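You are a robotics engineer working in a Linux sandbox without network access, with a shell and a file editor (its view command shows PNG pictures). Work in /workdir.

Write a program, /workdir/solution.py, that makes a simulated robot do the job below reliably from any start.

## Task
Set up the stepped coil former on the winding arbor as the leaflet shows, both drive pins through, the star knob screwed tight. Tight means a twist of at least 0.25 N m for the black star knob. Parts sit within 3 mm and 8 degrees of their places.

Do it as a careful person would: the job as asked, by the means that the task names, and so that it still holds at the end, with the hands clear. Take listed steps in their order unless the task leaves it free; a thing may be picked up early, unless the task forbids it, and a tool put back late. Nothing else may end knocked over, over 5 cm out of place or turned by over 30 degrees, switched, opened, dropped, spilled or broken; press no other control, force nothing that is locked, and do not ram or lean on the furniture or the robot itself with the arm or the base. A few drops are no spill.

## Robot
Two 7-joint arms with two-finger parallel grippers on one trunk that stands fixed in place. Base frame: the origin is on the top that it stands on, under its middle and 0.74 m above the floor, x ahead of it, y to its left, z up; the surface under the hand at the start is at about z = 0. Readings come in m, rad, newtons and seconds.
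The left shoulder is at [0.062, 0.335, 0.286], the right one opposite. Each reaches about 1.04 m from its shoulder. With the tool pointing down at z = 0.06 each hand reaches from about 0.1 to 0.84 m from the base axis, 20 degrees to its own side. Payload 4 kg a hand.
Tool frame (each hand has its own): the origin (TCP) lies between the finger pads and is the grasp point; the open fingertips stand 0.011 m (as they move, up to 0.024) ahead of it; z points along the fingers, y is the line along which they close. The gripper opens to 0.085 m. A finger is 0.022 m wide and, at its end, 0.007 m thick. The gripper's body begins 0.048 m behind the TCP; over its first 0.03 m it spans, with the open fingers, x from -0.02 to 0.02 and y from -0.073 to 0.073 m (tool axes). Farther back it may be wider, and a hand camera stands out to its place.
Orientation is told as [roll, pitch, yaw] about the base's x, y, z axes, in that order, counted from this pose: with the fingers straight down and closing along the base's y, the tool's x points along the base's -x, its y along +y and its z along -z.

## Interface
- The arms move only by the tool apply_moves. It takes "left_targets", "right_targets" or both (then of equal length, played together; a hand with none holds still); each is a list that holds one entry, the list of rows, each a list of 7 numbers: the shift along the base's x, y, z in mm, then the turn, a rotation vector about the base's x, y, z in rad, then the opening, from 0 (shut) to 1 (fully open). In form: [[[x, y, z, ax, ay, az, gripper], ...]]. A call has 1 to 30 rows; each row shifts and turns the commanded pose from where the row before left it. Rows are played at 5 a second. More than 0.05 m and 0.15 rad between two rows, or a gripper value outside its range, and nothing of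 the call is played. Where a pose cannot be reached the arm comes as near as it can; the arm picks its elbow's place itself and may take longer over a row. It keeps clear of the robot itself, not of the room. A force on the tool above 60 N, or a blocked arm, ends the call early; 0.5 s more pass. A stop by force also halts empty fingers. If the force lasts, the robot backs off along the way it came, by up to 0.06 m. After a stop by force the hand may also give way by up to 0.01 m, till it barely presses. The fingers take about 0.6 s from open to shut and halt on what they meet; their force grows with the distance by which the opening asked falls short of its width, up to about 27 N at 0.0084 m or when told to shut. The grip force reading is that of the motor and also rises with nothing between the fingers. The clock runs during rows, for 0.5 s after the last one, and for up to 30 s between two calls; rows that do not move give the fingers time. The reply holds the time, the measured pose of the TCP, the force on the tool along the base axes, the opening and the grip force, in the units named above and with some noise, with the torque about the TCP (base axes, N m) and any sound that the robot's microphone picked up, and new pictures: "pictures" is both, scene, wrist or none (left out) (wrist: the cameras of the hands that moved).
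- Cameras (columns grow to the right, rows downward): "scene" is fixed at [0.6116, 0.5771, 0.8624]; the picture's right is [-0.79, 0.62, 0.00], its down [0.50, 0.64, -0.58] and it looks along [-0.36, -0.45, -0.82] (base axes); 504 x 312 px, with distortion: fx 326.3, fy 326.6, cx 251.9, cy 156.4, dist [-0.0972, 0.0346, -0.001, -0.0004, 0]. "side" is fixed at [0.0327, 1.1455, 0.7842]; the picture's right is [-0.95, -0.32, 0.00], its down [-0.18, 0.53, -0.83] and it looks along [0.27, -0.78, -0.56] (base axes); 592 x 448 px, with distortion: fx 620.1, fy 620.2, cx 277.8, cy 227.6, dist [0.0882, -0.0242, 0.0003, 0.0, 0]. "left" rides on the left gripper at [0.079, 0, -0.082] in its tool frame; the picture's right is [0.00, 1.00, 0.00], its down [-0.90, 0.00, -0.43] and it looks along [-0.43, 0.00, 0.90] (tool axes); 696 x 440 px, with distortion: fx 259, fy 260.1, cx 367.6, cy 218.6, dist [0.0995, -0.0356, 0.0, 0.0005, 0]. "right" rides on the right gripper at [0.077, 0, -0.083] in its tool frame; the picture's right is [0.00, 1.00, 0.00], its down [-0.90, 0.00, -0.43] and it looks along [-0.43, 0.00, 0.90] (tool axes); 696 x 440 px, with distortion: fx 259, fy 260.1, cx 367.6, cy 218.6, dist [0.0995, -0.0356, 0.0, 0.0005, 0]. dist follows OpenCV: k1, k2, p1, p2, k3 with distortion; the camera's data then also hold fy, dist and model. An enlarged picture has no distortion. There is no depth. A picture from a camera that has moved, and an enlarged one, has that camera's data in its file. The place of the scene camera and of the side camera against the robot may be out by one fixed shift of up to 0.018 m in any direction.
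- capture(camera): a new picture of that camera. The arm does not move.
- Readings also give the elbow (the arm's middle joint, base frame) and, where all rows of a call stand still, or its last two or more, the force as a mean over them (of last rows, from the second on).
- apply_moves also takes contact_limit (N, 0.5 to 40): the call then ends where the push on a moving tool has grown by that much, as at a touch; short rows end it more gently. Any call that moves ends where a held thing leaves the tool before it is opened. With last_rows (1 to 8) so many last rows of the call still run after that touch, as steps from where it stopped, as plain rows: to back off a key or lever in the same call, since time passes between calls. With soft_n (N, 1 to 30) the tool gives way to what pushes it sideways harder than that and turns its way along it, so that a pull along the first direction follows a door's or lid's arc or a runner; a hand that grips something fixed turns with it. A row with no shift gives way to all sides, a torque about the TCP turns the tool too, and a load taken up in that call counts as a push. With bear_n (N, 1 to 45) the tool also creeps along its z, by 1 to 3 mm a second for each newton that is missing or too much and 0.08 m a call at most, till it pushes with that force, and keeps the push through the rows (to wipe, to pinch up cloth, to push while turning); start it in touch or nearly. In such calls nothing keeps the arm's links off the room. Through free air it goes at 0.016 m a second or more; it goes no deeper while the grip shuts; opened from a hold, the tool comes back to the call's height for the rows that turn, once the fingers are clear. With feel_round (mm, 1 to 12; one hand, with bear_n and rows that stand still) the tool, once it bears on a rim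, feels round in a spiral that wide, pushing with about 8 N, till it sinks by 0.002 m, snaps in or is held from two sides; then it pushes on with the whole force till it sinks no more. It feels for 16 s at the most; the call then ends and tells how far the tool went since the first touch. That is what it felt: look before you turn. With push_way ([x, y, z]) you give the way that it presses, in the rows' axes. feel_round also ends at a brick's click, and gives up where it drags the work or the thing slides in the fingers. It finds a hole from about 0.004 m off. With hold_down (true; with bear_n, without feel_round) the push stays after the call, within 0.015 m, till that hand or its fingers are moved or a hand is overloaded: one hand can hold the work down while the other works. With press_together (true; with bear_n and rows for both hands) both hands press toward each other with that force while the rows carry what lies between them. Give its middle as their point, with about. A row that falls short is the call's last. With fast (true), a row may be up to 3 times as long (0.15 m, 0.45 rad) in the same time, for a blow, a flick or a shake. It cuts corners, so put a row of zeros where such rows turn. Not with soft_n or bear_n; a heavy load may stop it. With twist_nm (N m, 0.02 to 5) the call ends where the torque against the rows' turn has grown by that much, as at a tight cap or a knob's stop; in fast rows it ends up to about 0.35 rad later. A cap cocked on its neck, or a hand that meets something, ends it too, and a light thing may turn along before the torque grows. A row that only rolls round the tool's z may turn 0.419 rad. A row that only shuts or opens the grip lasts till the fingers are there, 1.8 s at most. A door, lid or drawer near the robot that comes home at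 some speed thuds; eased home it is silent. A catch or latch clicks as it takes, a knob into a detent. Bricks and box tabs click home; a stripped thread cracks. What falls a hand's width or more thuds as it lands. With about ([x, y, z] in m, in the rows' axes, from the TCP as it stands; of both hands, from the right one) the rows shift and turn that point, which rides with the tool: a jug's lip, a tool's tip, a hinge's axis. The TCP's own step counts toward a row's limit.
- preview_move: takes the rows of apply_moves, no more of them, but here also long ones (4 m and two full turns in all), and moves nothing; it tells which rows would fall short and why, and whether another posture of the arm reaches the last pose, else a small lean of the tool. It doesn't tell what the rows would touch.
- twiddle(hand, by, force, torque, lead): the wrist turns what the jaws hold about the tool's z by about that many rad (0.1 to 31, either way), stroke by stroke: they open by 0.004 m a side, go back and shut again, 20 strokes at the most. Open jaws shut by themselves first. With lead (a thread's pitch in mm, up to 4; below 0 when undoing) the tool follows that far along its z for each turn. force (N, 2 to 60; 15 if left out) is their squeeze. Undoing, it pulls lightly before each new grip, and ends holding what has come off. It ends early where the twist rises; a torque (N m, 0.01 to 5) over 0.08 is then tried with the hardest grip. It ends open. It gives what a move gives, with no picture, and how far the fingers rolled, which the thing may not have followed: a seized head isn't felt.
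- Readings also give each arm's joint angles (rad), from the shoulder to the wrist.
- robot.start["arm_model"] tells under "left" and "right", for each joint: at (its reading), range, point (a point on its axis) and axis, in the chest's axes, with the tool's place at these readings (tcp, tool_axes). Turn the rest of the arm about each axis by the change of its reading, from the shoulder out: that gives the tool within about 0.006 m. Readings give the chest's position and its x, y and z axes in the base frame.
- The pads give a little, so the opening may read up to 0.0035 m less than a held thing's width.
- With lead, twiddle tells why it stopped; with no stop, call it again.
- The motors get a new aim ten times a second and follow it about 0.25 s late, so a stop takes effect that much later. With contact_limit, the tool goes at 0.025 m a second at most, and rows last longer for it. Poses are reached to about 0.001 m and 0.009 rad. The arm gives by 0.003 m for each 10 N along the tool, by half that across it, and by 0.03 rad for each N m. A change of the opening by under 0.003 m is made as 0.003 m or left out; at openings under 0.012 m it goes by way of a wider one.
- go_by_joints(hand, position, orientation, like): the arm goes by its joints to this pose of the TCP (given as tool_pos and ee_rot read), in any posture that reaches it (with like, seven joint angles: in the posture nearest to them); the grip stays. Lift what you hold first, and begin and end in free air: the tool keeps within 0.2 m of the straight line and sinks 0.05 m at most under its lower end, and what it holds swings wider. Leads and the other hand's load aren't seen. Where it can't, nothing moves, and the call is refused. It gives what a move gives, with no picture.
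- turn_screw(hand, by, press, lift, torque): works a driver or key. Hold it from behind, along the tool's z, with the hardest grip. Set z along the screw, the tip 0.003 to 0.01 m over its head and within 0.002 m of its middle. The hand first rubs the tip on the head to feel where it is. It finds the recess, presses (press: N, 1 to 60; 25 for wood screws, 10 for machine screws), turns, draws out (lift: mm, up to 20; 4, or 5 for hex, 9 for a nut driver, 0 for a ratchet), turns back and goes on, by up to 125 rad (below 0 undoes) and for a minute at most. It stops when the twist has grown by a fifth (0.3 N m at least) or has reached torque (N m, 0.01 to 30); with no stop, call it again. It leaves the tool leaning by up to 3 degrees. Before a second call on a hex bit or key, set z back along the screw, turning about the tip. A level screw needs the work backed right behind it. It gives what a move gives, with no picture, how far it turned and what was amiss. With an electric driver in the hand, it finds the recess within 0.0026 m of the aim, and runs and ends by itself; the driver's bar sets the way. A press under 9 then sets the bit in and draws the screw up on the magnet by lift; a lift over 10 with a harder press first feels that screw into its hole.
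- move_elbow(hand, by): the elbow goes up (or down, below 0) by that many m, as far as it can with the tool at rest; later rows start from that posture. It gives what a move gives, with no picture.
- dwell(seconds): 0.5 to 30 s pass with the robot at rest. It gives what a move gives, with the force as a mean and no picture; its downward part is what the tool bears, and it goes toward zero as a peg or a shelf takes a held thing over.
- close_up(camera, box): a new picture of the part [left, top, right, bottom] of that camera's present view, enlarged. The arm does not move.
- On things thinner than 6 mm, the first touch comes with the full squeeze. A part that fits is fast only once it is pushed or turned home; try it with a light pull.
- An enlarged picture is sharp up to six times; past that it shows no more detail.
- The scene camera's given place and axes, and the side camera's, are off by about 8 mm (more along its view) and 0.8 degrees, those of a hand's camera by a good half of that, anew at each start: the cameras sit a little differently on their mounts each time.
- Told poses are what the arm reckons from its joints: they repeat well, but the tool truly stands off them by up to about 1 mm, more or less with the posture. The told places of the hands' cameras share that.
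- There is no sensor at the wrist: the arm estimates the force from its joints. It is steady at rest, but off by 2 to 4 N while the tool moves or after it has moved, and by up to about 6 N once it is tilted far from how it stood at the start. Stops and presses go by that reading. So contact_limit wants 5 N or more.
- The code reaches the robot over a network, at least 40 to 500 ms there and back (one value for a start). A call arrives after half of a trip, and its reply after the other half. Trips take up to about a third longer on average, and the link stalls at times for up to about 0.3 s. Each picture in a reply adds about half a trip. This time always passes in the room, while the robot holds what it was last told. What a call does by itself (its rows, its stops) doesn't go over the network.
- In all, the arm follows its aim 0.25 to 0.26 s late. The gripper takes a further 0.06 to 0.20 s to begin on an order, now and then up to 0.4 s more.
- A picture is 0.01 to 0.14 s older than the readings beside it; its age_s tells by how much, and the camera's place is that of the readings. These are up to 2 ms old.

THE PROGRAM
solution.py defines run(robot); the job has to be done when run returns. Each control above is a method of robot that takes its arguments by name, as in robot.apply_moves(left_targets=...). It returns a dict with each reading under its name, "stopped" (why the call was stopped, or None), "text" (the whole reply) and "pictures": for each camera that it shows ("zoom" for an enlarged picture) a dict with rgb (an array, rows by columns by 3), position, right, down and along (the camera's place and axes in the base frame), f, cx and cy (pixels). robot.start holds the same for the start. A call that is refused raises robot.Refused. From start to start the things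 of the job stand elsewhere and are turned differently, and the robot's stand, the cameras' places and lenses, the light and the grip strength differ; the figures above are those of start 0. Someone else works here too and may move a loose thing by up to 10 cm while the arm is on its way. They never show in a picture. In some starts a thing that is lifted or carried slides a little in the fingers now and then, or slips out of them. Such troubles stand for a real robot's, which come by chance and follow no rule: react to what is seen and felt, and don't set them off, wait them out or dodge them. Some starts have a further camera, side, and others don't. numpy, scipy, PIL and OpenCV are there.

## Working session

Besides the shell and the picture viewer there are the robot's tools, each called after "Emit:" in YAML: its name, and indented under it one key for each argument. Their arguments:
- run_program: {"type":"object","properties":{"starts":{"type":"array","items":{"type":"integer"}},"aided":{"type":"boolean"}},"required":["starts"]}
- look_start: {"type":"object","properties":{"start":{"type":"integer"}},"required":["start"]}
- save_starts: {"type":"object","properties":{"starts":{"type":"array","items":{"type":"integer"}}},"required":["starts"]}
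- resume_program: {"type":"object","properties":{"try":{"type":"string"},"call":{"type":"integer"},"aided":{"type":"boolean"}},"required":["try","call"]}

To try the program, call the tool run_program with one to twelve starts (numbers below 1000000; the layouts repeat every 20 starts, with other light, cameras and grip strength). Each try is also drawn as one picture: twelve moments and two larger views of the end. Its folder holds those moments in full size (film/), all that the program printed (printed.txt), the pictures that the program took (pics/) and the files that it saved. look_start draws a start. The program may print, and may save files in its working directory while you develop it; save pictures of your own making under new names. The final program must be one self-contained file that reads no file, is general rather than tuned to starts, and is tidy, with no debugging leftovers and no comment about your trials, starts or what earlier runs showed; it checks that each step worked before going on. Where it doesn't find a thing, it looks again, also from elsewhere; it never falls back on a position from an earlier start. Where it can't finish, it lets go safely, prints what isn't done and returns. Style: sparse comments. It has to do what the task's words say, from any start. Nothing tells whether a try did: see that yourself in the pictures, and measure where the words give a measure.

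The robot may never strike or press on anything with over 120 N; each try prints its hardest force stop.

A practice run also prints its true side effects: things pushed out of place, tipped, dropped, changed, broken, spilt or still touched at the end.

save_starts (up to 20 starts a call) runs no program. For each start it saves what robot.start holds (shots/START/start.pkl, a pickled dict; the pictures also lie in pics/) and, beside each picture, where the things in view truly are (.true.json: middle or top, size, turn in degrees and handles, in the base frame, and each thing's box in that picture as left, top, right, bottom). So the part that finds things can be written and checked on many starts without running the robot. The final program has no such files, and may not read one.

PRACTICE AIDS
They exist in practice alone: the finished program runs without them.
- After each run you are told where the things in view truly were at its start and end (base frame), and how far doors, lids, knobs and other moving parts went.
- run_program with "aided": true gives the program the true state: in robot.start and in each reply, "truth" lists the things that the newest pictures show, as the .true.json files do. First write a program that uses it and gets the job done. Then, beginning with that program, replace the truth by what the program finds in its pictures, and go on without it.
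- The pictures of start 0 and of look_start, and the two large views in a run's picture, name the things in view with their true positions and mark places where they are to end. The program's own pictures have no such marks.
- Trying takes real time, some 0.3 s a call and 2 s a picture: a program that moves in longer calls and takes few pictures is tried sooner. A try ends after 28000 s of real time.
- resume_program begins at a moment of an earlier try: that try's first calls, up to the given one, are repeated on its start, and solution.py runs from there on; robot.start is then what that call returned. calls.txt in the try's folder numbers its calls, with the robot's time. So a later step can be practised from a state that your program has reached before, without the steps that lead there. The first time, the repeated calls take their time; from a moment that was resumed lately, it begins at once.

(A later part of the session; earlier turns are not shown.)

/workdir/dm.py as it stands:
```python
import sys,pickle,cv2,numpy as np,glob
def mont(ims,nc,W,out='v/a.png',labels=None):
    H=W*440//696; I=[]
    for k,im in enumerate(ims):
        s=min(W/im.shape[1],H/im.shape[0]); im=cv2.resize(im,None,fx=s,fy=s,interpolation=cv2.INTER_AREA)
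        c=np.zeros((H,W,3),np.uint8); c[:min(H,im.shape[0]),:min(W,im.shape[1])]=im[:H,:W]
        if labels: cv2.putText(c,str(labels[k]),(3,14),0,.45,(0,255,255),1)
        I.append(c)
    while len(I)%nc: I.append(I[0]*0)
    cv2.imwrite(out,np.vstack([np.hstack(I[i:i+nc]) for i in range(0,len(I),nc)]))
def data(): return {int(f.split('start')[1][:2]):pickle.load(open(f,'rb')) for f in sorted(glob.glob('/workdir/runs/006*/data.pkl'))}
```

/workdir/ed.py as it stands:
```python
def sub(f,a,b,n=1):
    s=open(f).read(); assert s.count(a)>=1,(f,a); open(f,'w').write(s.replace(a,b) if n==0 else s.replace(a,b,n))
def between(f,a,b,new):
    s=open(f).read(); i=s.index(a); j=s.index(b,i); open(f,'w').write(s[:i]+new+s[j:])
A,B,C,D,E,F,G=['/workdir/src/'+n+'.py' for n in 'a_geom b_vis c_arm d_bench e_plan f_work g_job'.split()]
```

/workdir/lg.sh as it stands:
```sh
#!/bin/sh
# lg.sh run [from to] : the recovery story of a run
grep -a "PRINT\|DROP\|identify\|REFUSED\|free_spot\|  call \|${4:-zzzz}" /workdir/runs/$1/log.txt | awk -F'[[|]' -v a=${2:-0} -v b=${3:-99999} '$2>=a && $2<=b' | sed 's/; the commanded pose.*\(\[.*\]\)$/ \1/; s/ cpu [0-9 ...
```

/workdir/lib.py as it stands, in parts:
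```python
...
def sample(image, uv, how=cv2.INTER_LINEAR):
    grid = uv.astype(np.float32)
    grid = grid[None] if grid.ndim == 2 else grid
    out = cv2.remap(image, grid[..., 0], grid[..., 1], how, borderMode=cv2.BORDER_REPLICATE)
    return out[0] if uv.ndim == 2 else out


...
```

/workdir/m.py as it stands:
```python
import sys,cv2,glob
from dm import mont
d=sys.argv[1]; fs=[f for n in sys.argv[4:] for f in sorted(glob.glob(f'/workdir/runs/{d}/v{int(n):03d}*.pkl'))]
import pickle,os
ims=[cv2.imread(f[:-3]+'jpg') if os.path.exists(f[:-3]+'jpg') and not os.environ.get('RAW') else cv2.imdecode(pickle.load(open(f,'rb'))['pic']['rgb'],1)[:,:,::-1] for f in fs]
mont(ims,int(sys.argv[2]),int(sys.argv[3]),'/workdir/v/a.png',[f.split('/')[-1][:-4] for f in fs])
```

```bash
cd /workdir && python - <<'EOF'
from ed import *
between(B,"def sample(","def lattice",'''def sample(image, uv, how=cv2.INTER_LINEAR):
    count = uv.size // 2
    grid = np.resize(uv.astype(np.float32), (count // 256 + 1, 256, 2))
    out = cv2.remap(image, grid, None, how, borderMode=cv2.BORDER_REPLICATE)
    return out.reshape(-1, *image.shape[2:])[:count].reshape(uv.shape[:-1] + image.shape[2:])


''')
EOF
sh lg.sh 023_start42
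```

```text
[38|119] DROP large cheek plate phase 0 0.16 [230.9 206.3 81.1]
[39|121] Trying again: TEST drop of the large cheek plate.
[49|141] identify large cheek plate [231. 203. 5.] [0.0, np.float64(0.008), np.float64(0.016)] ['v013', 'v014'] ('[230. 206.3 16. ] y77.5 l0.0', 'err [-1. 0.3 -0.5] -0.5 tilt 0')
[98|242] DROP large former block phase 1 0.90 [321.4 -72.9 211.4]
[99|244] Trying again: TEST drop of the large former block.
[152|354] Trying again: the fingers did not get the large cheek plate.
[170|395] DROP large cheek plate phase 1 0.81 [347.6 105.5 210.3]
[171|397] call apply_moves None ['heard: thud']
[171|397] Trying again: TEST drop of the large cheek plate.
[181|440] Trying again: the large cheek plate does not lie as expected.
[191|460] identify large cheek plate [365. 94. 5.] [0.0, np.float64(0.008)] ['v039', 'v040'] ('[363.9 91.4 5.9] y104.0 l12.6', 'err [-0.6 0.5 -0.7] 0.0 tilt 13')
[205|544] free_spot [349.4 328.3 16.5] y-102.1 l0.0
[211|566] Trying again: the large cheek plate had to be set down for a better grip.
[221|590] identify large cheek plate [348. 330. 5.] [0.0, np.float64(0.008), np.float64(0.016)] ['v044', 'v045'] ('[350.7 328.8 16. ] y78.3 l0.0', 'err [-0.3 0.8 -0.5] 0.3 tilt 0')
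[264|655] Trying again: the medium former block does not lie as expected.
[278|689] identify medium former block [ 77.6 -222.3 19. ] [0.0] ['v055', 'v056'] None
[303|746] DROP medium former block phase 3 0.45 [319.8 28.9 157.2]
[304|747] Trying again: TEST drop of the medium former block.
[314|765] identify medium former block [320.7 5.1 85. ] [0.0, np.float64(0.046), np.float64(0.08)] ['v063', 'v064'] None
[320|795] identify medium former block [287. 44. 5.] [0.0, np.float64(0.041), np.float64(0.046)] ['v065', 'v066'] ('[314.3 20.1 63.7] y74.2 l89.5', 'err [-0.4 1. -0.3] 0.2 tilt 90')
[334|835] free_spot [164.1 30.2 11.7] y-89.4 l35.6
[340|848] Trying again: the medium former block had to be set down for a better grip.
[350|868] identify medium former block [169. 29. 5.] [0.0] ['v070', 'v071'] ('[167.8 31.1 0. ] y91.4 l0.0', 'err [-0.2 0.1 0. ] 0.4 tilt 0')
[408|964] DROP medium cheek plate phase 0 0.70 [262.5 348.5 163.8]
[409|966] Trying again: TEST drop of the medium cheek plate.
[420|994] identify medium cheek plate [240. 352. 5.] [0.0, np.float64(0.008), np.float64(0.016)] ['v084', 'v085'] ('[244.3 350.9 16. ] y79.9 l0.0', 'err [-0.7 -0.1 -0.5] -0.1 tilt 180')
[468|1083] DROP small former block phase 1 0.02 [ 342.5 -381.8 211.2]
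[469|1085] call apply_moves None ['heard: thud']
[469|1085] Trying again: TEST drop of the small former block.
[523|1161] DROP small cheek plate phase 0 0.99 [318.3 188.1 209.2]
[524|1163] call apply_moves None ['heard: thud']
[524|1163] Trying again: TEST drop of the small cheek plate.
[533|1179] identify small cheek plate [318. 192. 5.] [0.0, np.float64(0.008), np.float64(0.016)] ['v104', 'v105'] ('[318.7 187.8 16. ] y79.8 l0.0', 'err [-0.3 0.8 -0.5] 0.8 tilt 0')
[580|1256] DROP drive pin phase 0 0.68 [ 401.5 -163.3 238. ]
[581|1258] call apply_moves None ['heard: thud']
[581|1258] Trying again: TEST drop of the drive pin.
[590|1272] identify drive pin [ 401.8 -162.9 45. ] [0.0, np.float64(0.006), np.float64(0.04)] ['v115', 'v116'] ('[ 398.4 -161.8 4. ] y-133.1 l0.0', 'err [-0.6 1.2 0. ] -14.1 tilt 2')
[636|1344] DROP drive pin phase 1 0.23 [ 386.2 -174. 279.5]
[637|1346] call apply_moves None ['heard: thud']
[637|1346] Trying again: TEST drop of the drive pin.
[646|1361] identify drive pin [ 263. -171. 5.] [0.0] ['v125', 'v126'] ('[ 342.4 -163.1 13. ] y7.2 l94.0', 'err [ 1.9 -2.9 5. ] 87.2 tilt 86')
[665|1428] call apply_moves None ['left hand out of reach, approached as far as the arm can: row 5 (row 5: joint 4 at its end (1 is at the shoulder); short by 0.008 m and 0.105 rad)']
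[666|1429] call apply_moves None ['left hand out of reach, approached as far as the arm can: row 1 (row 1: joint 4 at its end (1 is at the shoulder); short by 0.009 m and 0.105 rad)']
[667|1429] call preview_move None ['left hand would fall short: row 1, 2, 3, 4, 5, 6, 7, 8, 9, 10, 11, 12, 13, 14, 15, 16, 17, 18 (row 1: joint 4 at its end (1 is at the shoulder); short by 0.01 m and 0.105 rad
[667|1429] Trying again: the left arm cannot reach the seat of the drive pin.
[667|1429] free_spot [130.4 -59.6 4.7] y45.0 l86.5
[683|1484] identify drive pin [187. -3. 5.] [0.0] ['v132', 'v133'] ('[131.5 -61.4 3.3] y47.7 l88.5', 'err [ 0.2 -0.8 -0.6] -88.3 tilt 87')
[696|1529] REFUSED go_by_joints it found no way there; nothing moved
[698|1532] REFUSED go_by_joints it found no way there; nothing moved
[700|1533] REFUSED go_by_joints it found no way there; nothing moved
[700|1533] Trying again: the left arm cannot get there: it found no way there; nothing moved.
[700|1533] free_spot [130.4 -59.6 3.2] y-135.0 l86.5
[715|1577] identify drive pin [189. -2. 5.] [0.0] ['v137', 'v138'] ('[135.7 -60.7 0.7] y48.3 l85.9', 'err [ 0.7 -1.4 -1.3] -86.7 tilt 87')
[732|1638] call apply_moves None ['left hand out of reach, approached as far as the arm can: row 6 (row 6: joint 4 at its end (1 is at the shoulder); short by 0.008 m and 0.052 rad)']
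[733|1638] call apply_moves None ['left hand out of reach, approached as far as the arm can: row 1 (row 1: joint 4 at its end (1 is at the shoulder); short by 0.018 m and 0.105 rad)']
[734|1638] call preview_move None ['left hand would fall short: row 1, 2, 3, 4, 5, 6, 7, 8, 9, 10, 11, 12 (row 1: joint 4 at its end (1 is at the shoulder); short by 0.019 m and 0.105 rad; another posture of th
[734|1638] Trying again: the left arm cannot reach the seat of the drive pin.
[734|1638] free_spot [130.4 -59.6 3.2] y-135.0 l86.5
[750|1691] identify drive pin [190. -1. 5.] [0.0] ['v144', 'v145'] ('[135.3 -59. 0.7] y47.2 l86.3', 'err [ 0.1 -0.6 -1.6] -88.8 tilt 87')
[769|1755] call apply_moves None ['left hand out of reach, approached as far as the arm can: row 7 (row 7: joint 4 at its end (1 is at the shoulder); short by 0.015 m and 0.105 rad)']
[770|1756] call apply_moves None ['left hand out of reach, approached as far as the arm can: row 1 (row 1: joint 4 at its end (1 is at the shoulder); short by 0.015 m and 0.105 rad)']
[771|1756] call preview_move None ['left hand would fall short: row 1, 2, 3, 4, 5, 6, 7, 8, 9, 10, 11, 12, 13, 14, 15, 16 (row 1: joint 4 at its end (1 is at the shoulder); short by 0.016 m and 0.105 rad; anoth
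[771|1756] Trying again: the left arm cannot reach the seat of the drive pin.
[771|1756] free_spot [130.4 -59.6 3.2] y-135.0 l86.5
[787|1810] identify drive pin [191. -1. 5.] [0.0] ['v151', 'v152'] ('[136.5 -58.7 -0.9] y48.0 l84.7', 'err [ 0.1 -1.1 -2. ] -87.0 tilt 87')
[833|1917] DROP brass collar phase 1 0.91 [323.6 -85.2 210.3]
[834|1919] call apply_moves None ['heard: thud, thud']
[834|1919] Trying again: TEST drop of the brass collar.
[880|1976] DROP star knob phase 0 0.18 [ 405.3 -384.1 75.3]
[881|1978] Trying again: TEST drop of the star knob.
[909|2011] call apply_moves stopped in row 9 (right hand): the force on the tool changed by as much as was asked []
[935|2209] call twiddle the twist at the wrist rose to the torque asked for []
[937|2224] call twiddle the twist at the wrist rose to the torque asked for []
[942|2228] The coil former is set up and the knob is tight.
```

```bash
cd /workdir && grep -a "sight_arbor winding" runs/023_start42/log.txt | cut -c1-150; sed -n '/^\[14[0-9]|/,/^\[153|/p' runs/023_start42/log.txt | cut -c1-200 | grep -v notice; python m.py 023_start42 3 500 39 55 56 125 126 66
```

```text
[67|194]     fit sight_arbor winding arbor 0.93 d [-0.6 -0.3  0.1] [0. 0. 0.] -> [320.1 -10.    0.1] y90.1 l0.0 err [ 0.1  0.  -0.4] 0.1 tilt 0
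[120|294]     fit sight_arbor winding arbor 0.94 d [-0.5  0.3 -0.1] [0. 0. 0.] -> [319.8 -10.5  -0.1] y90.1 l0.0 err [-0.2 -0.5 -0.6] 0.1 tilt 0
[239|624]     fit sight_arbor winding arbor 0.97 d [ 1.  -0.5  0.3] [0. 0. 0.] -> [320.3  -9.5   0.2] y90.1 l0.0 err [ 0.3  0.5 -0.3] 0.1 tilt 0
[302|744]     fit sight_arbor winding arbor 0.98 d [-0.   0.1 -0.5] [0. 0. 0.] -> [320.2  -9.6  -0.3] y90.1 l0.0 err [ 0.2  0.4 -0.8] 0.1 tilt 0
[369|910]     fit sight_arbor winding arbor 0.08 d [-0.7  0.4 -0.3] [0. 0. 0.] -> [319.8 -10.3  -0.6] y90.1 l0.0 err [-10.2  -2.3  -1.1] 9.1 tilt 0
[375|914]     fit sight_arbor winding arbor 0.96 d [ 0.6  0.5 -0.1] [0. 0. 0.] -> [329.8  -7.9  -0.1] y82.0 l0.0 err [-0.2  0.1 -0.6] 1.0 tilt 0
[437|1040]     fit sight_arbor winding arbor 0.96 d [-0.9 -0.1  0.1] [0. 0. 0.] -> [329.7  -8.7  -0. ] y82.0 l0.0 err [-0.3 -0.7 -0.5] 1.0 tilt 0
[490|1117]     fit sight_arbor winding arbor 0.94 d [ 0.1 -0.1 -0. ] [0. 0. 0.] -> [329.8  -8.7  -0.1] y82.0 l0.0 err [-0.2 -0.7 -0.6] 1.0 tilt 0
[551|1213]     fit sight_arbor winding arbor 1.00 d [ 0.8 -0.2  0.2] [0. 0. 0.] -> [330.1  -7.9   0.1] y82.0 l0.0 err [ 0.1  0.1 -0.4] 1.0 tilt 0
[608|1303]     fit sight_arbor winding arbor 0.99 d [-0.9  0.2  0. ] [0. 0. 0.] -> [329.8  -8.8   0.1] y82.0 l0.0 err [-0.2 -0.8 -0.4] 1.0 tilt 0
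[664|1424]     fit sight_arbor winding arbor 0.87 d [ 0.5  0.6 -0.1] [0. 0. 0.] -> [329.3  -8.2   0. ] y82.0 l0.0 err [-0.7 -0.2 -0.5] 1.0 tilt 0
[731|1634]     fit sight_arbor winding arbor 0.90 d [ 0.1 -0.7  0.2] [0. 0. 0.] -> [330.   -8.2   0.2] y82.0 l0.0 err [ 0.  -0.2 -0.3] 1.0 tilt 0
[768|1751]     fit sight_arbor winding arbor 0.92 d [-0.2 -0.   0.1] [0. 0. 0.] -> [330.   -8.4   0.3] y82.0 l0.0 err [ 0.  -0.4 -0.2] 1.0 tilt 0
[804|1868]     fit sight_arbor winding arbor 0.96 d [ 0.  -0.1  0.1] [0. 0. 0.] -> [330.1  -8.4   0.4] y82.0 l0.0 err [ 0.1 -0.4 -0.1] 1.0 tilt 0
[852|1942]     fit sight_arbor winding arbor 1.00 d [-0.1  0.3 -0.5] [0. 0. 0.] -> [329.8  -8.5  -0. ] y82.0 l0.0 err [-0.2 -0.5 -0.5] 1.0 tilt 0
[901|2003]     fit sight_arbor winding arbor 1.00 d [-0.  -0.3 -0.2] [0. 0. 0.] -> [330.1  -8.5  -0.2] y82.0 l0.0 err [ 0.1 -0.5 -0.7] 1.0 tilt 0
[142|337]   look v030_approach left
[142|337] plan large cheek plate [349.4 329.4  16. ] y77.8 l0.0 left spin 3.1 tilt 0.00 tip [0. 0. 1.] w 56.0 gap 20 mounts True cpu 2.6
[146|345]   look v031_confirm left
[146|345]     fit measure large cheek plate 0.91 d [-0.6 -0.5  0.2] [ 0.1 -0.  -0. ] -> [349.8 328.7  16.2] y77.8 l0.1 err [-0.2  0.7 -0.3] 0.8 tilt 0
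[146|345]     fit measure large cheek plate 0.91 d [0. 0. 0.] [ 0.  0. -0.] -> [349.7 328.5  16. ] y77.8 l0.0 err [-0.3  0.5 -0.5] 0.8 tilt 0
[150|350] creep left off [-0.8  0.2  0.6] F [-0.5 -0.1 -0.9] None cpu 0.0
[152|354] PRINT Trying again: the fingers did not get the large cheek plate.
[156|363]   look v032_locate left
[156|363] locate large cheek plate [349.7 328.5  18.5] cpu 2.2
[156|363] STEP large cheek plate
[156|363] plan large cheek plate [382.1 323.5  16. ] y80.2 l0.0 left spin 0.0 tilt 0.00 tip [0. 0. 1.] w 56.0 gap 20 mounts True cpu 3.2
[159|376]   look v033_approach left
[159|376] plan large cheek plate [381.6 322.5  16. ] y80.0 l0.0 left spin 0.0 tilt 0.00 tip [0. 0. 1.] w 56.0 gap 20 mounts True cpu 2.6
[163|383]   look v034_confirm left
[163|383]     fit measure large cheek plate 0.92 d [ 0.7  0.4 -0. ] [0.  0.  0.1] -> [381.3 323.2  16. ] y80.1 l0.1 err [-0.7  0.2 -0.5] 0.1 tilt 0
[163|383]     fit measure large cheek plate 0.91 d [0. 0. 0.] [0. 0. 0.] -> [381.3 323.2  16. ] y80.1 l0.0 err [-0.7  0.2 -0.5] 0.1 tilt 0
[166|386] creep left off [ 0.  -0.  -0.3] F [ 0.2 -0.1 -0.3] None cpu 0.0
[168|390] creep left off [-0.4 -0.   0. ] F [-0.4  1.4 -0.9] None cpu 0.0
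[170|395] DROP large cheek plate phase 1 0.81 [347.6 105.5 210.3]
[171|397]   call apply_moves None ['heard: thud']
[171|397] PRINT Trying again: TEST drop of the large cheek plate.
[174|402]   look v035_locate left
[174|402] locate large cheek plate [331.   32.5 210.6] cpu 1.8
[174|402] STEP large cheek plate
[174|402] plan large cheek plate [364.3  93.1   1.4] y104.4 l4.4 left spin 0.0 tilt 0.25 tip [8.2 0.  4.4] w 56.0 gap 20 mounts True cpu 24.5
[177|433]   look v036_approach left
[177|433] plan large cheek plate [364.6  92.1   0. ] y104.3 l0.0 left spin 0.0 tilt 0.00 tip [0. 0. 1.] w 56.0 gap 20 mounts True cpu 2.4
[181|440]   look v037_confirm left
[181|440]     fit measure large cheek plate 0.99 d [-0.8  0.5  6.7] [12.8  0.4 -0.3] -> [364.3  91.2   6.7] y104.0 l12.8 err [-0.2  0.3  0.2] -0.0 tilt 13
[181|440] PRINT Trying again: the large cheek plate does not lie as expected.
[185|448]   look v038_locate left
[185|448] suspects large cheek plate [array([365.,  94.,   5.])] cpu 0.2
[188|451]   look v039_examine left
[191|460]   look v040_examine left
[191|460] identify large cheek plate [365.  94.   5.] [0.0, np.float64(0.008)] ['v039_examine', 'v040_examine'] ('[363.9  91.4   5.9] y104.0 l12.6', 'err [-0.6  0.5 -0.7] 0.0 tilt 13') cpu 4.2
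[191|460] locate large cheek plate [364.6  92.1   2.5] cpu 5.9
[191|460] STEP large cheek plate
[191|460] plan large cheek plate [363.9  91.4   5.9] y104.0 l12.6 left spin 0.0 tilt 0.42 tip [-6.6 17.1  5.7] w 21.8 gap 5 mounts False cpu 28.8
[195|503]   look v041_approach left
[195|503] plan large cheek plate [363.9  91.4   5.9] y104.0 l12.6 left spin 0.0 tilt 0.42 tip [-6.6 17.1  5.7] w 21.8 gap 5 mounts False cpu 31.4
[199|536]   look v042_confirm left
[199|536]     fit confirm large cheek plate 0.98 d [-0.1  0.1  0.8] [ 0.1 -0.  -0.1] -> [364.   91.3   6.7] y103.9 l12.8 err [-0.5  0.4  0.1] -0.1 tilt 13
[203|541] creep left off [-1.3 -0.6 -0.3] F [ 1.5  0.1 -0.1] None cpu 0.0
[205|544] creep left off [ 0.6  0.4 -0.4] F [ 0.7  0.8 -1. ] None cpu 0.0
[205|544] free_spot [349.4 328.3  16.5] y-102.1 l0.0 cpu 0.4
[209|562] creep left off [0.1 0.3 0.3] F [-0.7 -0.2  0.7] None cpu 0.0
[211|566] PRINT Trying again: the large cheek plate had to be set down for a better grip.
[215|577]   look v043_locate left
[215|577] suspects large cheek plate [array([348., 330.,   5.])] cpu 0.2
[218|582]   look v044_examine left
[221|590]   look v045_examine left
[221|590] identify large cheek plate [348. 330.   5.] [0.0, np.float64(0.008), np.float64(0.016)] ['v044_examine', 'v045_examine'] ('[350.7 328.8  16. ] y78.3 l0.0', 'err [-0.3  0.8 -0.5] 0.3 tilt 0')
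[221|590] locate large cheek plate [349.4 328.3  19. ] cpu 7.3
[221|590] STEP large cheek plate
[221|590] plan large cheek plate [350.7 328.8  16. ] y78.3 l0.0 left spin 0.0 tilt 0.00 tip [0. 0. 1.] w 56.0 gap 20 mounts True cpu 2.7
[225|602]   look v046_approach left
[225|602] plan large cheek plate [350.7 328.8  16. ] y78.3 l0.0 left spin 0.0 tilt 0.00 tip [0. 0. 1.] w 56.0 gap 20 mounts True cpu 2.3
[229|610]   look v047_confirm left
[229|610]     fit confirm large cheek plate 0.89 d [ 0.1 -0.1  0.1] [ 0.  0. -0.] -> [350.7 328.9  16.1] y78.3 l0.0 err [-0.3  0.9 -0.4] 0.3 tilt 0
[232|613] creep left off [-0.2 -0.5  0.5] F [0.6 0.  0.9] None cpu 0.0
[234|616] creep left off [-0.3 -0.1 -0.1] F [-0.8 -0.9 -1.3] None cpu 0.0
[238|624]   look v048_sight_arbor left
[239|624]   look v049_check_load left
[239|624]     fit fit_in_hand large cheek plate 0.84 d [-0.4  0.1 -0.4] [-0.   0.2  0. ] -> [320.   60.5 134.3] y90.3 l0.1 err [-0.1  0.5 -0.2] 0.3 tilt 0
[239|624]     fit fit_in_hand large cheek plate 0.82 d [-0. -0.  0.] [ 0.  0. -0.] -> [320.   60.5 134.3] y90.3 l0.1 err [-0.1  0.5 -0.2] 0.3 tilt 0
[239|624]     fit sight_arbor winding arbor 0.97 d [ 1.  -0.5  0.3] [0. 0. 0.] -> [320.3  -9.5   0.2] y90.1 l0.0 err [ 0.3  0.5 -0.3] 0.1 tilt 0
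[242|627]   look v050_check_load left
[242|627]     fit fit_in_hand large cheek plate 0.91 d [ 0.  0. -0.] [ 0.  0. -0.] -> [320.4  -9.4 120.6] y89.8 l0.4 err [-0.6  0.6  0.1] -0.2 tilt 0
[247|632] creep left off [-0.  -0.2  0.7] F [ 1.2  0.  -0.3] None cpu 0.0
[248|634] creep left off [-0.1 -0.4 -0.7] F [-0.3 -0.8  1.7] None cpu 0.0
[249|634] creep left off [1.  0.1 0.5] F [-0.6  0.3 -0.2] None cpu 0.0
[250|637] creep left off [ 0.3 -0.4 -0.6] F [-1.2 -0.7  0. ] None cpu 0.0
[251|639] creep left off [-0.7 -0.1  0.2] F [-0.8 -1.1 -0.2] None cpu 0.0
[256|644]   look v051_is_seated left
[256|644]     fit is_seated large cheek plate 0.91 d [ 0.2  0.7 -0.3] [-0.  -0.2  0.3] -> [319.6  -9.4  40.9] y90.4 l0.2 err [-0.4  0.6 -0.6] 0.4 tilt 0
[256|644] is_seated large cheek plate True cpu 0.0
[257|646] STEP medium former block
[257|646] plan medium former block [  77.5 -222.5    0. ] y78.9 l0.0 left spin 0.0 tilt 0.52 tip [0.4 0.  7.5] w 36.0 gap 20 mounts True cpu 1.3
[260|650]   look v052_approach left
[260|650] plan medium former block [  77.6 -222.3    0. ] y79.5 l0.0 left spin 0.0 tilt 0.52 tip [0.4 0.  7.5] w 36.0 gap 20 mounts True cpu 1.1
[264|655]   look v053_confirm left
[264|655]     fit measure medium former block 0.08 d [ 2.2 -1.   0.5] [-0.1  0.3 -0.9] -> [  78.9 -220.3    0.5] y78.7 l0.3 err [ 45.9 -40.2   0.5] -3.3 tilt 0
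[264|655]     fit measure medium former block 0.05 d [ 0.3 -1.   0. ] [0.  0.  4.2] -> [  79.9 -220.1    0. ] y82.8 l0.0 err [ 46.9 -40.1   0. ] 0.8 tilt 0
[264|655] PRINT Trying again: the medium former block does not lie as expected.
[270|671]   look v054_locate left
[270|671] suspects medium former block [] cpu 0.2
[273|674]   look v055_examine left
[278|689]   look v056_examine left
[278|689] identify medium former block [  77.6 -222.3   19. ] [0.0] ['v055_examine', 'v056_examine'] None cpu 7.1
[278|689] locate medium former block [  77.6 -222.3    7. ] cpu 8.2
[278|689] STEP medium former block
[281|705]   look v057_look_out right
[281|705] plan medium former block [  10.9 -158.8   -0. ] y81.5 l0.0 left spin 0.0 tilt 0.00 tip [0. 0. 2.] w 36.0 gap 20 mounts True cpu 2.2
[287|726]   look v058_approach left
[287|726] plan medium former block [  10.4 -158.9    0. ] y82.1 l0.0 left spin 0.0 tilt 0.00 tip [0. 0. 2.] w 36.0 gap 20 mounts True cpu 0.1
[291|730]   look v059_confirm left
[291|730]     fit measure medium former block 0.97 d [0.  0.  0.4] [-0.   0.1 -0. ] -> [  10.4 -158.9    0.4] y82.0 l0.1 err [0.4 0.1 0.4] 0.0 tilt 0
[291|730]     fit measure medium former block 0.97 d [0. 0. 0.] [0. 0. 0.] -> [  10.4 -158.6    0. ] y82.0 l0.0 err [0.4 0.4 0. ] 0.0 tilt 0
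[295|735] creep left off [-0.2  0.   0.3] F [-0.3  0.1  1.1] None cpu 0.0
[297|738] creep left off [0.2 0.2 0.2] F [0.5 0.1 0.4] None cpu 0.0
[301|744]   look v060_sight_arbor left
[302|744]   look v061_check_load left
[302|744]     fit fit_in_hand medium former block 0.87 d [-0.6  0.1  0. ] [0.3 0.  0.3] -> [319.3  61.3 134.7] y90.5 l0.5 err [-0.6  0.3 -0.3] 0.5 tilt 1
[302|744]     fit sight_arbor winding arbor 0.98 d [-0.   0.1 -0.5] [0. 0. 0.] -> [320.2  -9.6  -0.3] y90.1 l0.0 err [ 0.2  0.4 -0.8] 0.1 tilt 0
[303|746] DROP medium former block phase 3 0.45 [319.8  28.9 157.2]
[304|747] PRINT Trying again: TEST drop of the medium former block.
[308|754]   look v062_locate left
[308|754] suspects medium former block [array([287.,  44.,   5.])] cpu 0.2
[311|756]   look v063_examine left
[314|765]   look v064_examine left
[314|765] identify medium former block [320.7   5.1  85. ] [0.0, np.float64(0.046), np.float64(0.08)] ['v063_examine', 'v064_examine'] None cpu 12.3
[317|784]   look v065_examine left
[320|795]   look v066_examine left
[320|795] identify medium former block [287.  44.   5.] [0.0, np.float64(0.041), np.float64(0.046)] ['v065_examine', 'v066_examine'] ('[314.3  20.1  63.7] y74.2 l89.5', 'err [-0.4  1.  -0.3] 0.2 tilt 
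[320|795] locate medium former block [320.7   5.1 154.3] cpu 19.9
[320|795] STEP medium former block
[320|795] plan medium former block [314.3  20.1  63.7] y74.2 l89.5 right spin 3.1 tilt 1.57 tip [-7.  5.  7.] w 14.0 gap 20 mounts False cpu 0.8
[324|822]   look v067_approach right
[324|822] plan medium former block [314.3  20.1  63.7] y74.2 l89.5 right spin 3.1 tilt 1.57 tip [-7.  5.  7.] w 14.0 gap 20 mounts False cpu 0.3
[328|826]   look v068_confirm right
[328|826]     fit confirm medium former block 0.93 d [-0.5 -0.9 -0.4] [-0.5  0.4 -0.2] -> [314.7  19.5  64.6] y73.8 l90.0 err [-0.1  0.4  0.6] -0.2 tilt 90
[332|831] creep right off [0. 0. 0.] F [0.3 0.2 1.2] None cpu 0.0
[334|835] creep right off [ 0.2 -0.2  0.7] F [ 1.1  0.  -1.4] None cpu 0.0
[334|835] free_spot [164.1  30.2  11.7] y-89.4 l35.6 cpu 0.4
[338|845] creep right off [ 0.3  0.1 -0.4] F [0.3 0.3 2.4] None cpu 0.0
[340|848] PRINT Trying again: the medium former block had to be set down for a better grip.
[344|857]   look v069_locate right
[344|857] suspects medium former block [array([169.,  29.,   5.])] cpu 0.2
[347|860]   look v070_examine right
[350|868]   look v071_examine right
[350|868] identify medium former block [169.  29.   5.] [0.0] ['v070_examine', 'v071_examine'] ('[167.8  31.1   0. ] y91.4 l0.0', 'err [-0.2  0.1  0. ] 0.4 tilt 0') cpu 4.3
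[350|868] locate medium former block [160.   30.   17.4] cpu 5.7
[350|868] STEP medium former block
[350|868] plan medium former block [167.8  31.1   0. ] y91.4 l0.0 left spin 0.0 tilt 0.00 tip [0. 0. 2.] w 36.0 gap 20 mounts True cpu 0.1
[354|892]   look v072_approach left
[354|892] plan medium former block [167.8  31.1   0. ] y91.4 l0.0 left spin 0.0 tilt 0.00 tip [0. 0. 2.] w 36.0 gap 20 mounts True cpu 0.1
[358|896]   look v073_confirm left
[358|896]     fit confirm medium former block 0.94 d [0.7 0.  0.5] [-0.   0.   0.3] -> [167.8  31.8   0.5] y91.7 l0.1 err [-0.2  0.8  0.5] 0.7 tilt 0
[362|902] creep left off [ 0.1  0.4 -0.7] F [-0.6 -1.   0.6] None cpu 0.0
[364|904] creep left off [ 0.3 -0.4 -0.3] F [-0.6 -0.9 -0.1] None cpu 0.0
[368|910]   look v074_sight_arbor left
[369|910]   look v075_check_load left
[369|910]     fit fit_in_hand medium former block 0.88 d [-1.   0.1  0.9] [0.1 0.1 0.2] -> [319.   60.1 135.7] y90.2 l0.3 err [ 0.   0.1 -0.3] 0.2 tilt 0
[369|910]     fit sight_arbor winding arbor 0.08 d [-0.7  0.4 -0.3] [0. 0. 0.] -> [319.8 -10.3  -0.6] y90.1 l0.0 err [-10.2  -2.3  -1.1] 9.1 tilt 0
[370|910]   look v076_sight_arbor left
[374|914]   look v077_sight_arbor left
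[375|914]   look v078_check_load left
[375|914]     fit fit_in_hand medium former block 0.84 d [-0.  0.  0.] [0. 0. 0.] -> [338.9  60.5 134.4] y81.8 l0.3 err [-0.1  0.5  0.4] 0.8 tilt 0
[375|914]     fit fit_in_hand medium former block 0.84 d [0. 0. 0.] [ 0. -0.  0.] -> [338.9  60.5 134.4] y81.8 l0.2 err [-0.1  0.5  0.4] 0.8 tilt 0
[375|914]     fit sight_arbor winding arbor 0.96 d [ 0.6  0.5 -0.1] [0. 0. 0.] -> [329.8  -7.9  -0.1] y82.0 l0.0 err [-0.2  0.1 -0.6] 1.0 tilt 0
[378|917]   look v079_check_load left
[378|917]     fit fit_in_hand medium former block 0.90 d [ 0.1  0.  -0.1] [ 0.1 -0.1  0. ] -> [329.3  -7.  119.6] y82.3 l0.6 err [0.3 1.  0.6] 0.3 tilt 1
[383|923] creep left off [ 0.1  0.3 -0.5] F [-0.4 -1.1  0.1] None cpu 0.0
[384|924] creep left off [-0.4 -0.3  0.3] F [0.1 0.2 2.3] None cpu 0.0
< truncated lines 171-367 >
... -0.6] -88.3 tilt 87') cpu 5.3
[683|1484] locate drive pin [184.7  -5.3   9.3] cpu 5.8
[683|1484] STEP drive pin
[683|1484] plan drive pin [131.5 -61.4   3.3] y47.7 l88.5 left spin 3.1 tilt 0.84 tip [ 2.5  0.  69.5] w 14.0 gap 20 mounts True cpu 9.8
[686|1505]   look v134_approach left
[686|1505] plan drive pin [131.5 -61.4   3.3] y47.7 l88.5 left spin 3.1 tilt 0.84 tip [ 2.5  0.  69.5] w 14.0 gap 20 mounts True cpu 9.3
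[690|1517]   look v135_confirm left
[690|1517]     fit confirm drive pin 0.80 d [-0.9  0.9 -0.2] [ 0.7 -0.5 -0. ] -> [130.8 -61.    4.2] y47.5 l88.0 err [-0.1 -0.7  0.6] -88.5 tilt 87
[692|1521] creep left off [0.6 0.3 0.7] F [0.7 0.9 2.4] None cpu 0.0
[694|1525] creep left off [ 0.4  0.3 -0.3] F [ 1.1 -0.7 -0.7] None cpu 0.0
[696|1529] REFUSED go_by_joints it found no way there; nothing moved
[698|1532] REFUSED go_by_joints it found no way there; nothing moved
[700|1533] REFUSED go_by_joints it found no way there; nothing moved
[700|1533] PRINT Trying again: the left arm cannot get there: it found no way there; nothing moved.
[700|1533] free_spot [130.4 -59.6   3.2] y-135.0 l86.5 cpu 11.3
[703|1554] creep left off [ 0.8 -0.3  0. ] F [-0.2 -1.4  1.1] None cpu 0.0
[709|1566]   look v136_locate left
[709|1566] suspects drive pin [array([189.,  -2.,   5.])] cpu 0.2
[712|1568]   look v137_examine left
[715|1577]   look v138_examine left
[715|1577] identify drive pin [189.  -2.   5.] [0.0] ['v137_examine', 'v138_examine'] ('[135.7 -60.7   0.7] y48.3 l85.9', 'err [ 0.7 -1.4 -1.3] -86.7 tilt 87') cpu 5.3
[715|1577] locate drive pin [184.7  -5.3   7.9] cpu 6.0
[715|1577] STEP drive pin
[715|1577] plan drive pin [135.7 -60.7   0.7] y48.3 l85.9 left spin 3.1 tilt 0.80 tip [ 2.8  0.  69.6] w 14.0 gap 20 mounts True cpu 11.0
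[718|1599]   look v139_approach left
[718|1599] plan drive pin [135.7 -60.7   0.7] y48.3 l85.9 left spin 3.1 tilt 0.80 tip [ 2.8  0.  69.6] w 14.0 gap 20 mounts True cpu 7.8
[722|1610]   look v140_confirm left
[722|1610]     fit confirm drive pin 0.69 d [-0.7  1.8  0.7] [ 1.5 -0.5 -0. ] -> [134.9 -59.    1.4] y48.2 l85.3 err [ 0.6 -0.5 -0.2] -86.8 tilt 87
[724|1614] creep left off [ 0.1 -0.7 -0.6] F [ 0.8 -0.7  0.4] None cpu 0.0
[726|1618] creep left off [ 0.8 -0.  -0.3] F [ 0.3 -0.9  0.1] None cpu 0.0
[730|1634]   look v141_sight_arbor left
[731|1634]   look v142_check_load left
[731|1634]     fit fit_in_hand drive pin 0.96 d [ 2.1 -1.  -1.9] [-0.8 -1.2 -0. ] -> [369.3 270.5 132.3] y81.9 l1.3 err [-0.4 -0.1 -5.7] 73.9 tilt 2
[731|1634]     fit sight_arbor winding arbor 0.90 d [ 0.1 -0.7  0.2] [0. 0. 0.] -> [330.   -8.2   0.2] y82.0 l0.0 err [ 0.  -0.2 -0.3] 1.0 tilt 0
[731|1634]     fit sight_arbor small cheek plate 0.87 d [ 0.4 -0.5  0.1] [ 0.   0.  -0.9] -> [330.5  -7.8  79.3] y81.1 l0.0 err [ 0.5  0.2 -0.2] 0.1 tilt 0
[732|1638]   call apply_moves None ['left hand out of reach, approached as far as the arm can: row 6 (row 6: joint 4 at its end (1 is at the shoulder); short by 0.008 m and 0.052 rad)']
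[733|1638]   call apply_moves None ['left hand out of reach, approached as far as the arm can: row 1 (row 1: joint 4 at its end (1 is at the shoulder); short by 0.018 m and 0.105 rad)']
[734|1638]   call preview_move None ['left hand would fall short: row 1, 2, 3, 4, 5, 6, 7, 8, 9, 10, 11, 12 (row 1: joint 4 at its end (1 is at the shoulder); short by 0.019 m and 0.105 rad; another p
[734|1638] PRINT Trying again: the left arm cannot reach the seat of the drive pin.
[734|1638] free_spot [130.4 -59.6   3.2] y-135.0 l86.5 cpu 10.8
[738|1668] creep left off [ 0.7 -1.5  0.2] F [ 1.2 -0.2 -0.1] None cpu 0.0
[744|1680]   look v143_locate left
[744|1680] suspects drive pin [array([190.,  -1.,   5.])] cpu 0.2
[747|1683]   look v144_examine left
[750|1691]   look v145_examine left
[750|1691] identify drive pin [190.  -1.   5.] [0.0] ['v144_examine', 'v145_examine'] ('[135.3 -59.    0.7] y47.2 l86.3', 'err [ 0.1 -0.6 -1.6] -88.8 tilt 87') cpu 5.4
[750|1691] locate drive pin [184.7  -5.3   7.9] cpu 6.0
[750|1691] STEP drive pin
[750|1691] plan drive pin [135.3 -59.    0.7] y47.2 l86.3 left spin 3.1 tilt 0.81 tip [ 2.8  0.  69.6] w 14.0 gap 20 mounts True cpu 11.2
[753|1713]   look v146_approach left
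[753|1713] plan drive pin [135.3 -59.    0.7] y47.2 l86.3 left spin 3.1 tilt 0.81 tip [ 2.8  0.  69.6] w 14.0 gap 20 mounts True cpu 8.9
[757|1725]   look v147_confirm left
[757|1725]     fit confirm drive pin 0.77 d [-1.1  0.2  0.4] [ 0.2 -0.5  0. ] -> [135.4 -58.6   1.8] y47.1 l85.8 err [ 0.3 -0.3 -0.1] -88.9 tilt 87
[761|1731] creep left off [0.3 0.7 0.9] F [ 0.6 -0.2  0.8] None cpu 0.0
[763|1735] creep left off [-0.3  0.1 -0.5] F [-0.3 -0.7  0. ] None cpu 0.0
[767|1751]   look v148_sight_arbor left
[768|1751]   look v149_check_load left
[768|1751]     fit fit_in_hand drive pin 0.96 d [ 1.8  0.6 -1.8] [ 0.4 -0.6  0. ] -> [367.9 272.7 133. ] y81.8 l0.5 err [-1.  -0.6 -5. ] 75.8 tilt 0
[768|1751]     fit sight_arbor winding arbor 0.92 d [-0.2 -0.   0.1] [0. 0. 0.] -> [330.   -8.4   0.3] y82.0 l0.0 err [ 0.  -0.4 -0.2] 1.0 tilt 0
[768|1751]     fit sight_arbor small cheek plate 0.93 d [ 0.4 -0.4  0.1] [ 0.   0.  -0.9] -> [330.5  -8.1  79.4] y81.1 l0.0 err [ 0.5 -0.1 -0.1] 0.1 tilt 0
[769|1755]   call apply_moves None ['left hand out of reach, approached as far as the arm can: row 7 (row 7: joint 4 at its end (1 is at the shoulder); short by 0.015 m and 0.105 rad)']
[770|1756]   call apply_moves None ['left hand out of reach, approached as far as the arm can: row 1 (row 1: joint 4 at its end (1 is at the shoulder); short by 0.015 m and 0.105 rad)']
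[771|1756]   call preview_move None ['left hand would fall short: row 1, 2, 3, 4, 5, 6, 7, 8, 9, 10, 11, 12, 13, 14, 15, 16 (row 1: joint 4 at its end (1 is at the shoulder); short by 0.016 m and 0.10
[771|1756] PRINT Trying again: the left arm cannot reach the seat of the drive pin.
[771|1756] free_spot [130.4 -59.6   3.2] y-135.0 l86.5 cpu 11.7
[775|1786] creep left off [ 1.4 -0.6  0.5] F [0.8 0.  0. ] None cpu 0.0
[781|1799]   look v150_locate left
[781|1799] suspects drive pin [array([191.,  -1.,   5.])] cpu 0.2
[784|1801]   look v151_examine left
[787|1810]   look v152_examine left
[787|1810] identify drive pin [191.  -1.   5.] [0.0] ['v151_examine', 'v152_examine'] ('[136.5 -58.7  -0.9] y48.0 l84.7', 'err [ 0.1 -1.1 -2. ] -87.0 tilt 87') cpu 5.8
[787|1810] locate drive pin [184.7  -5.3   7.9] cpu 6.4
[787|1810] STEP drive pin
[787|1810] plan drive pin [136.5 -58.7  -0.9] y48.0 l84.7 left spin 3.1 tilt 0.78 tip [ 3.   0.  69.7] w 14.0 gap 20 mounts True cpu 11.0
[790|1832]   look v153_approach left
[790|1832] plan drive pin [136.5 -58.7  -0.9] y48.0 l84.7 left spin 3.1 tilt 0.78 tip [ 3.   0.  69.7] w 14.0 gap 20 mounts True cpu 7.8
[794|1843]   look v154_confirm left
[794|1843]     fit confirm drive pin 0.75 d [-0.8  0.6  1.1] [ 0.6 -0.3 -0. ] -> [136.8 -57.5   0. ] y47.9 l84.4 err [ 0.6 -0.3 -0.8] -87.1 tilt 87
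[797|1847] creep left off [-0.5 -0.  -0.3] F [ 0.3 -0.7  0.6] None cpu 0.0
[799|1851] creep left off [-0.7  0.6 -0.1] F [ 0.8 -0.4  0.1] None cpu 0.0
[803|1868]   look v155_sight_arbor left
[804|1868]   look v156_check_load left
[804|1868]     fit fit_in_hand drive pin 0.96 d [ 2.5 -0.3 -2.4] [-0.3 -2.3 -0. ] -> [367.9 262.  132.5] y82.0 l2.5 err [-0.7  0.2 -5.5] 76.0 tilt 3
[804|1868]     fit sight_arbor winding arbor 0.96 d [ 0.  -0.1  0.1] [0. 0. 0.] -> [330.1  -8.4   0.4] y82.0 l0.0 err [ 0.1 -0.4 -0.1] 1.0 tilt 0
[804|1868]     fit sight_arbor small cheek plate 0.88 d [ 0.4 -0.4  0. ] [ 0.   0.  -0.9] -> [330.6  -8.1  79.5] y81.1 l0.0 err [ 0.6 -0.1 -0. ] 0.1 tilt 0
[811|1880] creep left off [ 0.  -0.9  0.2] F [ 1.6 -0.2 -0.9] None cpu 0.0
[816|1885]   look v157_is_seated left
[816|1885]     fit is_seated drive pin 0.98 d [-0.4  1.3 -0.7] [1.  0.2 0. ] -> [326.  -29.   13.7] y81.1 l1.0 err [-0.2  0.  -0.3] 67.1 tilt 1
[816|1885] is_seated drive pin True cpu 0.1
[817|1887] STEP brass collar
[817|1887] plan brass collar [ 350.  -167.6    0. ] y0.0 l0.0 right spin 3.1 tilt 0.00 tip [0. 0. 3.] w 24.0 gap 20 mounts True cpu 0.3
[821|1900]   look v158_approach right
[821|1900] plan brass collar [ 350.6 -169.4    0. ] y0.0 l0.0 right spin 3.1 tilt 0.00 tip [0. 0. 3.] w 24.0 gap 20 mounts True cpu 0.1
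[825|1903]   look v159_confirm right
[825|1903]     fit measure brass collar 0.96 d [-0.1 -0.2  0. ] [0. 0. 0.] -> [ 350.5 -169.7    0. ] y0.0 l0.0 err [-0.5  0.3  0. ] 84.0 tilt 0
[829|1908] creep right off [ 0.2  0.2 -0.3] F [0.7 0.9 1.6] None cpu 0.0
[831|1911] creep right off [-0.3  0.1  0. ] F [ 0.6  1.2 -0.4] None cpu 0.0
[833|1917] DROP brass collar phase 1 0.91 [323.6 -85.2 210.3]
[834|1919]   call apply_moves None ['heard: thud, thud']
[834|1919] PRINT Trying again: TEST drop of the brass collar.
[837|1923]   look v160_locate right
[837|1923] locate brass collar [300.2 -14.  210.1] cpu 0.2
[837|1923] STEP brass collar
[837|1923] plan brass collar [ 275.9 -113.7    0. ] y0.0 l0.0 right spin 3.7 tilt 0.00 tip [0. 0. 3.] w 24.0 gap 20 mounts True cpu 0.2
[840|1926]   look v161_approach right
[840|1926] plan brass collar [ 276.3 -113.8    0. ] y0.0 l0.0 right spin 3.7 tilt 0.00 tip [0. 0. 3.] w 24.0 gap 20 mounts True cpu 0.1
[844|1930]   look v162_confirm right
[844|1930]     fit measure brass collar 1.00 d [-0.3 -0.2  0. ] [0. 0. 0.] -> [ 276. -114.    0.] y0.0 l0.0 err [0. 0. 0.] -7.0 tilt 0
[845|1932] creep right off [-0.1  0.1 -1.2] F [0.6 1.  1.7] None cpu 0.0
[847|1935] creep right off [-0.2 -0.3 -0.6] F [ 0.5  0.8 -0.6] None cpu 0.0
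[851|1942]   look v163_sight_arbor right
[852|1942]   look v164_check_load right
[852|1942]     fit fit_in_hand brass collar 1.00 d [-0.6 -0.2  0.2] [-0.3  0.  -0. ] -> [320.4 -77.4 135.4] y-97.6 l0.2 err [0.4 0.5 0.4] 23.4 tilt 0
[852|1942]     fit sight_arbor winding arbor 1.00 d [-0.1  0.3 -0.5] [0. 0. 0.] -> [329.8  -8.5  -0. ] y82.0 l0.0 err [-0.2 -0.5 -0.5] 1.0 tilt 0
[855|1945]   look v165_check_load right
[855|1945]     fit fit_in_hand brass collar 1.00 d [-0.1 -0.   0. ] [-0.1  0.1  0. ] -> [330.   -9.1 120.7] y-98.2 l0.1 err [ 0.  -0.1  0.7] 22.8 tilt 0
[860|1951] creep right off [-0.2  0.2 -0.5] F [1.2 0.5 1.9] None cpu 0.0
[865|1956]   look v166_is_seated right
[865|1956]     fit is_seated brass collar 1.00 d [ 0.4 -0.1  0.6] [-0.1 -0.4  0. ] -> [329.7  -8.9  84.6] y-98.0 l0.4 err [-0.3  0.2  0.6] 23.0 tilt 0
[865|1956] is_seated brass collar True cpu 0.1
[866|1958] STEP star knob
[866|1958] plan star knob [ 404.9 -384.2    0. ] y2.2 l0.0 right spin 3.1 tilt 0.00 tip [0. 0. 8.] w 44.0 gap 20 mounts True cpu 0.1
[869|1962]   look v167_approach right
[869|1962] plan star knob [ 405.6 -384.1    0. ] y2.0 l0.0 right spin 3.1 tilt 0.00 tip [0. 0. 8.] w 44.0 gap 20 mounts True cpu 0.1
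[873|1966]   look v168_confirm right
[873|1966]     fit measure star knob 0.98 d [-0.2 -0.3  0. ] [0.  0.  0.4] -> [ 405.5 -384.4    0. ] y2.3 l0.0 err [ 0.5 -0.4  0. ] -59.7 tilt 0
[877|1971] creep right off [-0.4 -0.2 -0.4] F [0.8 0.8 1.1] None cpu 0.0
[879|1974] creep right off [ 0.5  0.2 -0. ] F [ 0.2  1.2 -0.6] None cpu 0.0
[880|1976] DROP star knob phase 0 0.18 [ 405.3 -384.1   75.3]
[881|1978] PRINT Trying again: TEST drop of the star knob.
[885|1983]   look v169_locate right
[885|1983] locate star knob [ 405.8 -384.6   98.9] cpu 0.1
[885|1983] STEP star knob
[885|1983] plan star knob [ 407.9 -413.7    0. ] y61.9 l0.0 right spin 2.1 tilt 0.00 tip [0. 0. 8.] w 44.0 gap 20 mounts True cpu 0.1
[888|1985]   look v170_approach right
[888|1985] plan star knob [ 408.  -413.6    0. ] y1.9 l0.0 right spin 3.1 tilt 0.00 tip [0. 0. 8.] w 44.0 gap 20 mounts True cpu 0.1
[892|1988]   look v171_confirm right
[892|1988]     fit measure star knob 0.97 d [ 0.  -0.1  0. ] [0.  0.  0.3] -> [ 408.  -413.7    0. ] y2.2 l0.0 err [ 0.   0.3 -0. ] -59.8 tilt 0
[894|1992] creep right off [ 0.2 -0.5 -0.4] F [-0.2  0.3  1.3] None cpu 0.0
[896|1995] creep right off [0.4 0.6 0.1] F [-0.4  1.2  0.2] None cpu 0.0
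[900|2003]   look v172_sight_arbor right
[901|2003]   look v173_check_load right
[901|2003]     fit fit_in_hand star knob 0.98 d [ 0.  -0.   0.5] [ 0.3  0.2 -0.1] -> [381.1 -56.9 135.7] y-42.9 l0.2 err [ 0.1  0.1 -0.3] -59.9 tilt 0
[901|2003]     fit sight_arbor winding arbor 1.00 d [-0.  -0.3 -0.2] [0. 0. 0.] -> [330.1  -8.5  -0.2] y82.0 l0.0 err [ 0.1 -0.5 -0.7] 1.0 tilt 0
[904|2006]   look v174_check_load right
[904|2006]     fit fit_in_hand star knob 0.96 d [ 0.1  0.  -0. ] [ 0.1 -0.1 -0.1] -> [330.1  -8.8 120. ] y-43.4 l0.3 err [ 0.1  0.2 -0. ] -60.4 tilt 0
[909|2011]   call apply_moves stopped in row 9 (right hand): the force on the tool changed by as much as was asked; the commanded pose now lies on the row's line, as far along as the tool got []
[910|2013] creep right off [-0.4  0.1 -0.4] F [0.  1.1 1.4] stopped in row 9 (right hand): the force on the tool changed by as much as was asked; the commanded pose now lies on the row's line, as far 
[911|2022]   twiddle 3.002 2 [330.   -8.2 137.8] [1.159, 0.487, 0.41, 1.857, -0.253, 0.853, -1.237] [0.5, -0.6, -1.1]
[913|2037]   twiddle 3.002 2 [329.6  -8.3 137.2] [1.044, 0.471, 0.244, 1.861, -0.155, 0.827, -1.333] [0.1, 0.7, -0.3]
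[915|2052]   twiddle 3.002 2 [329.9  -8.5 136.9] [0.99, 0.473, 0.171, 1.852, -0.11, 0.833, -1.374] [0.0, 1.0, -0.8]
[917|2067]   twiddle 3.002 2 [330.2  -8.4 135.9] [0.981, 0.475, 0.161, 1.852, -0.105, 0.831, -1.375] [0.6, 1.1, 0.0]
[919|2082]   twiddle 3.002 2 [329.4  -7.8 135.1] [0.986, 0.475, 0.157, 1.854, -0.094, 0.827, -1.398] [0.9, 1.0, 1.0]
[921|2097]   twiddle 3.002 2 [329.8  -8.  134.7] [0.986, 0.473, 0.154, 1.859, -0.086, 0.819, -1.403] [0.2, 1.3, -0.4]
[923|2112]   twiddle 3.002 2 [329.1  -8.8 134.1] [0.981, 0.476, 0.148, 1.855, -0.084, 0.826, -1.401] [-0.6, 0.8, -0.3]
[925|2127]   twiddle 3.002 2 [330.1  -8.9 133.9] [0.965, 0.476, 0.14, 1.855, -0.089, 0.822, -1.389] [0.4, 0.3, -0.3]
[927|2142]   twiddle 3.002 2 [329.4  -8.  132.8] [0.974, 0.478, 0.143, 1.857, -0.087, 0.817, -1.405] [0.1, 1.0, 0.5]
[929|2157]   twiddle 3.002 2 [330.3  -9.3 132. ] [0.969, 0.48, 0.14, 1.857, -0.086, 0.819, -1.4] [0.7, 0.6, 0.7]
[931|2172]   twiddle 3.002 2 [328.8  -7.5 131.8] [0.974, 0.482, 0.138, 1.855, -0.084, 0.819, -1.403] [-0.2, 0.1, 0.1]
[933|2187]   twiddle 3.002 2 [330.6  -9.4 131.1] [0.963, 0.482, 0.136, 1.859, -0.089, 0.815, -1.389] [0.0, 1.0, -0.5]
[935|2209]   call twiddle the twist at the wrist rose to the torque asked for []
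[935|2209]   twiddle 1.606 3 [330.  -8. 131.] [0.541, 0.538, -0.468, 1.836, 0.304, 0.85, 0.476] [0.7, 0.3, 0.0]
[937|2224]   call twiddle the twist at the wrist rose to the torque asked for []
[937|2224]   twiddle 0.297 2 [329.6  -7.7 131.1] [0.482, 0.559, -0.564, 1.838, 0.38, 0.862, 0.77] [0.5, 1.4, 0.4]
[942|2228]   look v175_is_seated right
[942|2228]     fit is_seated star knob 0.94 d [-0.3  0.1 -0.3] [-0.2 -0.2 -1. ] -> [329.8  -8.4  99.5] y-14.2 l0.3 err [-0.2 -0.4 -0.5] -0.2 tilt 0
[942|2228] is_seated star knob True cpu 0.1
[942|2228] PRINT The coil former is set up and the knob is tight.
```

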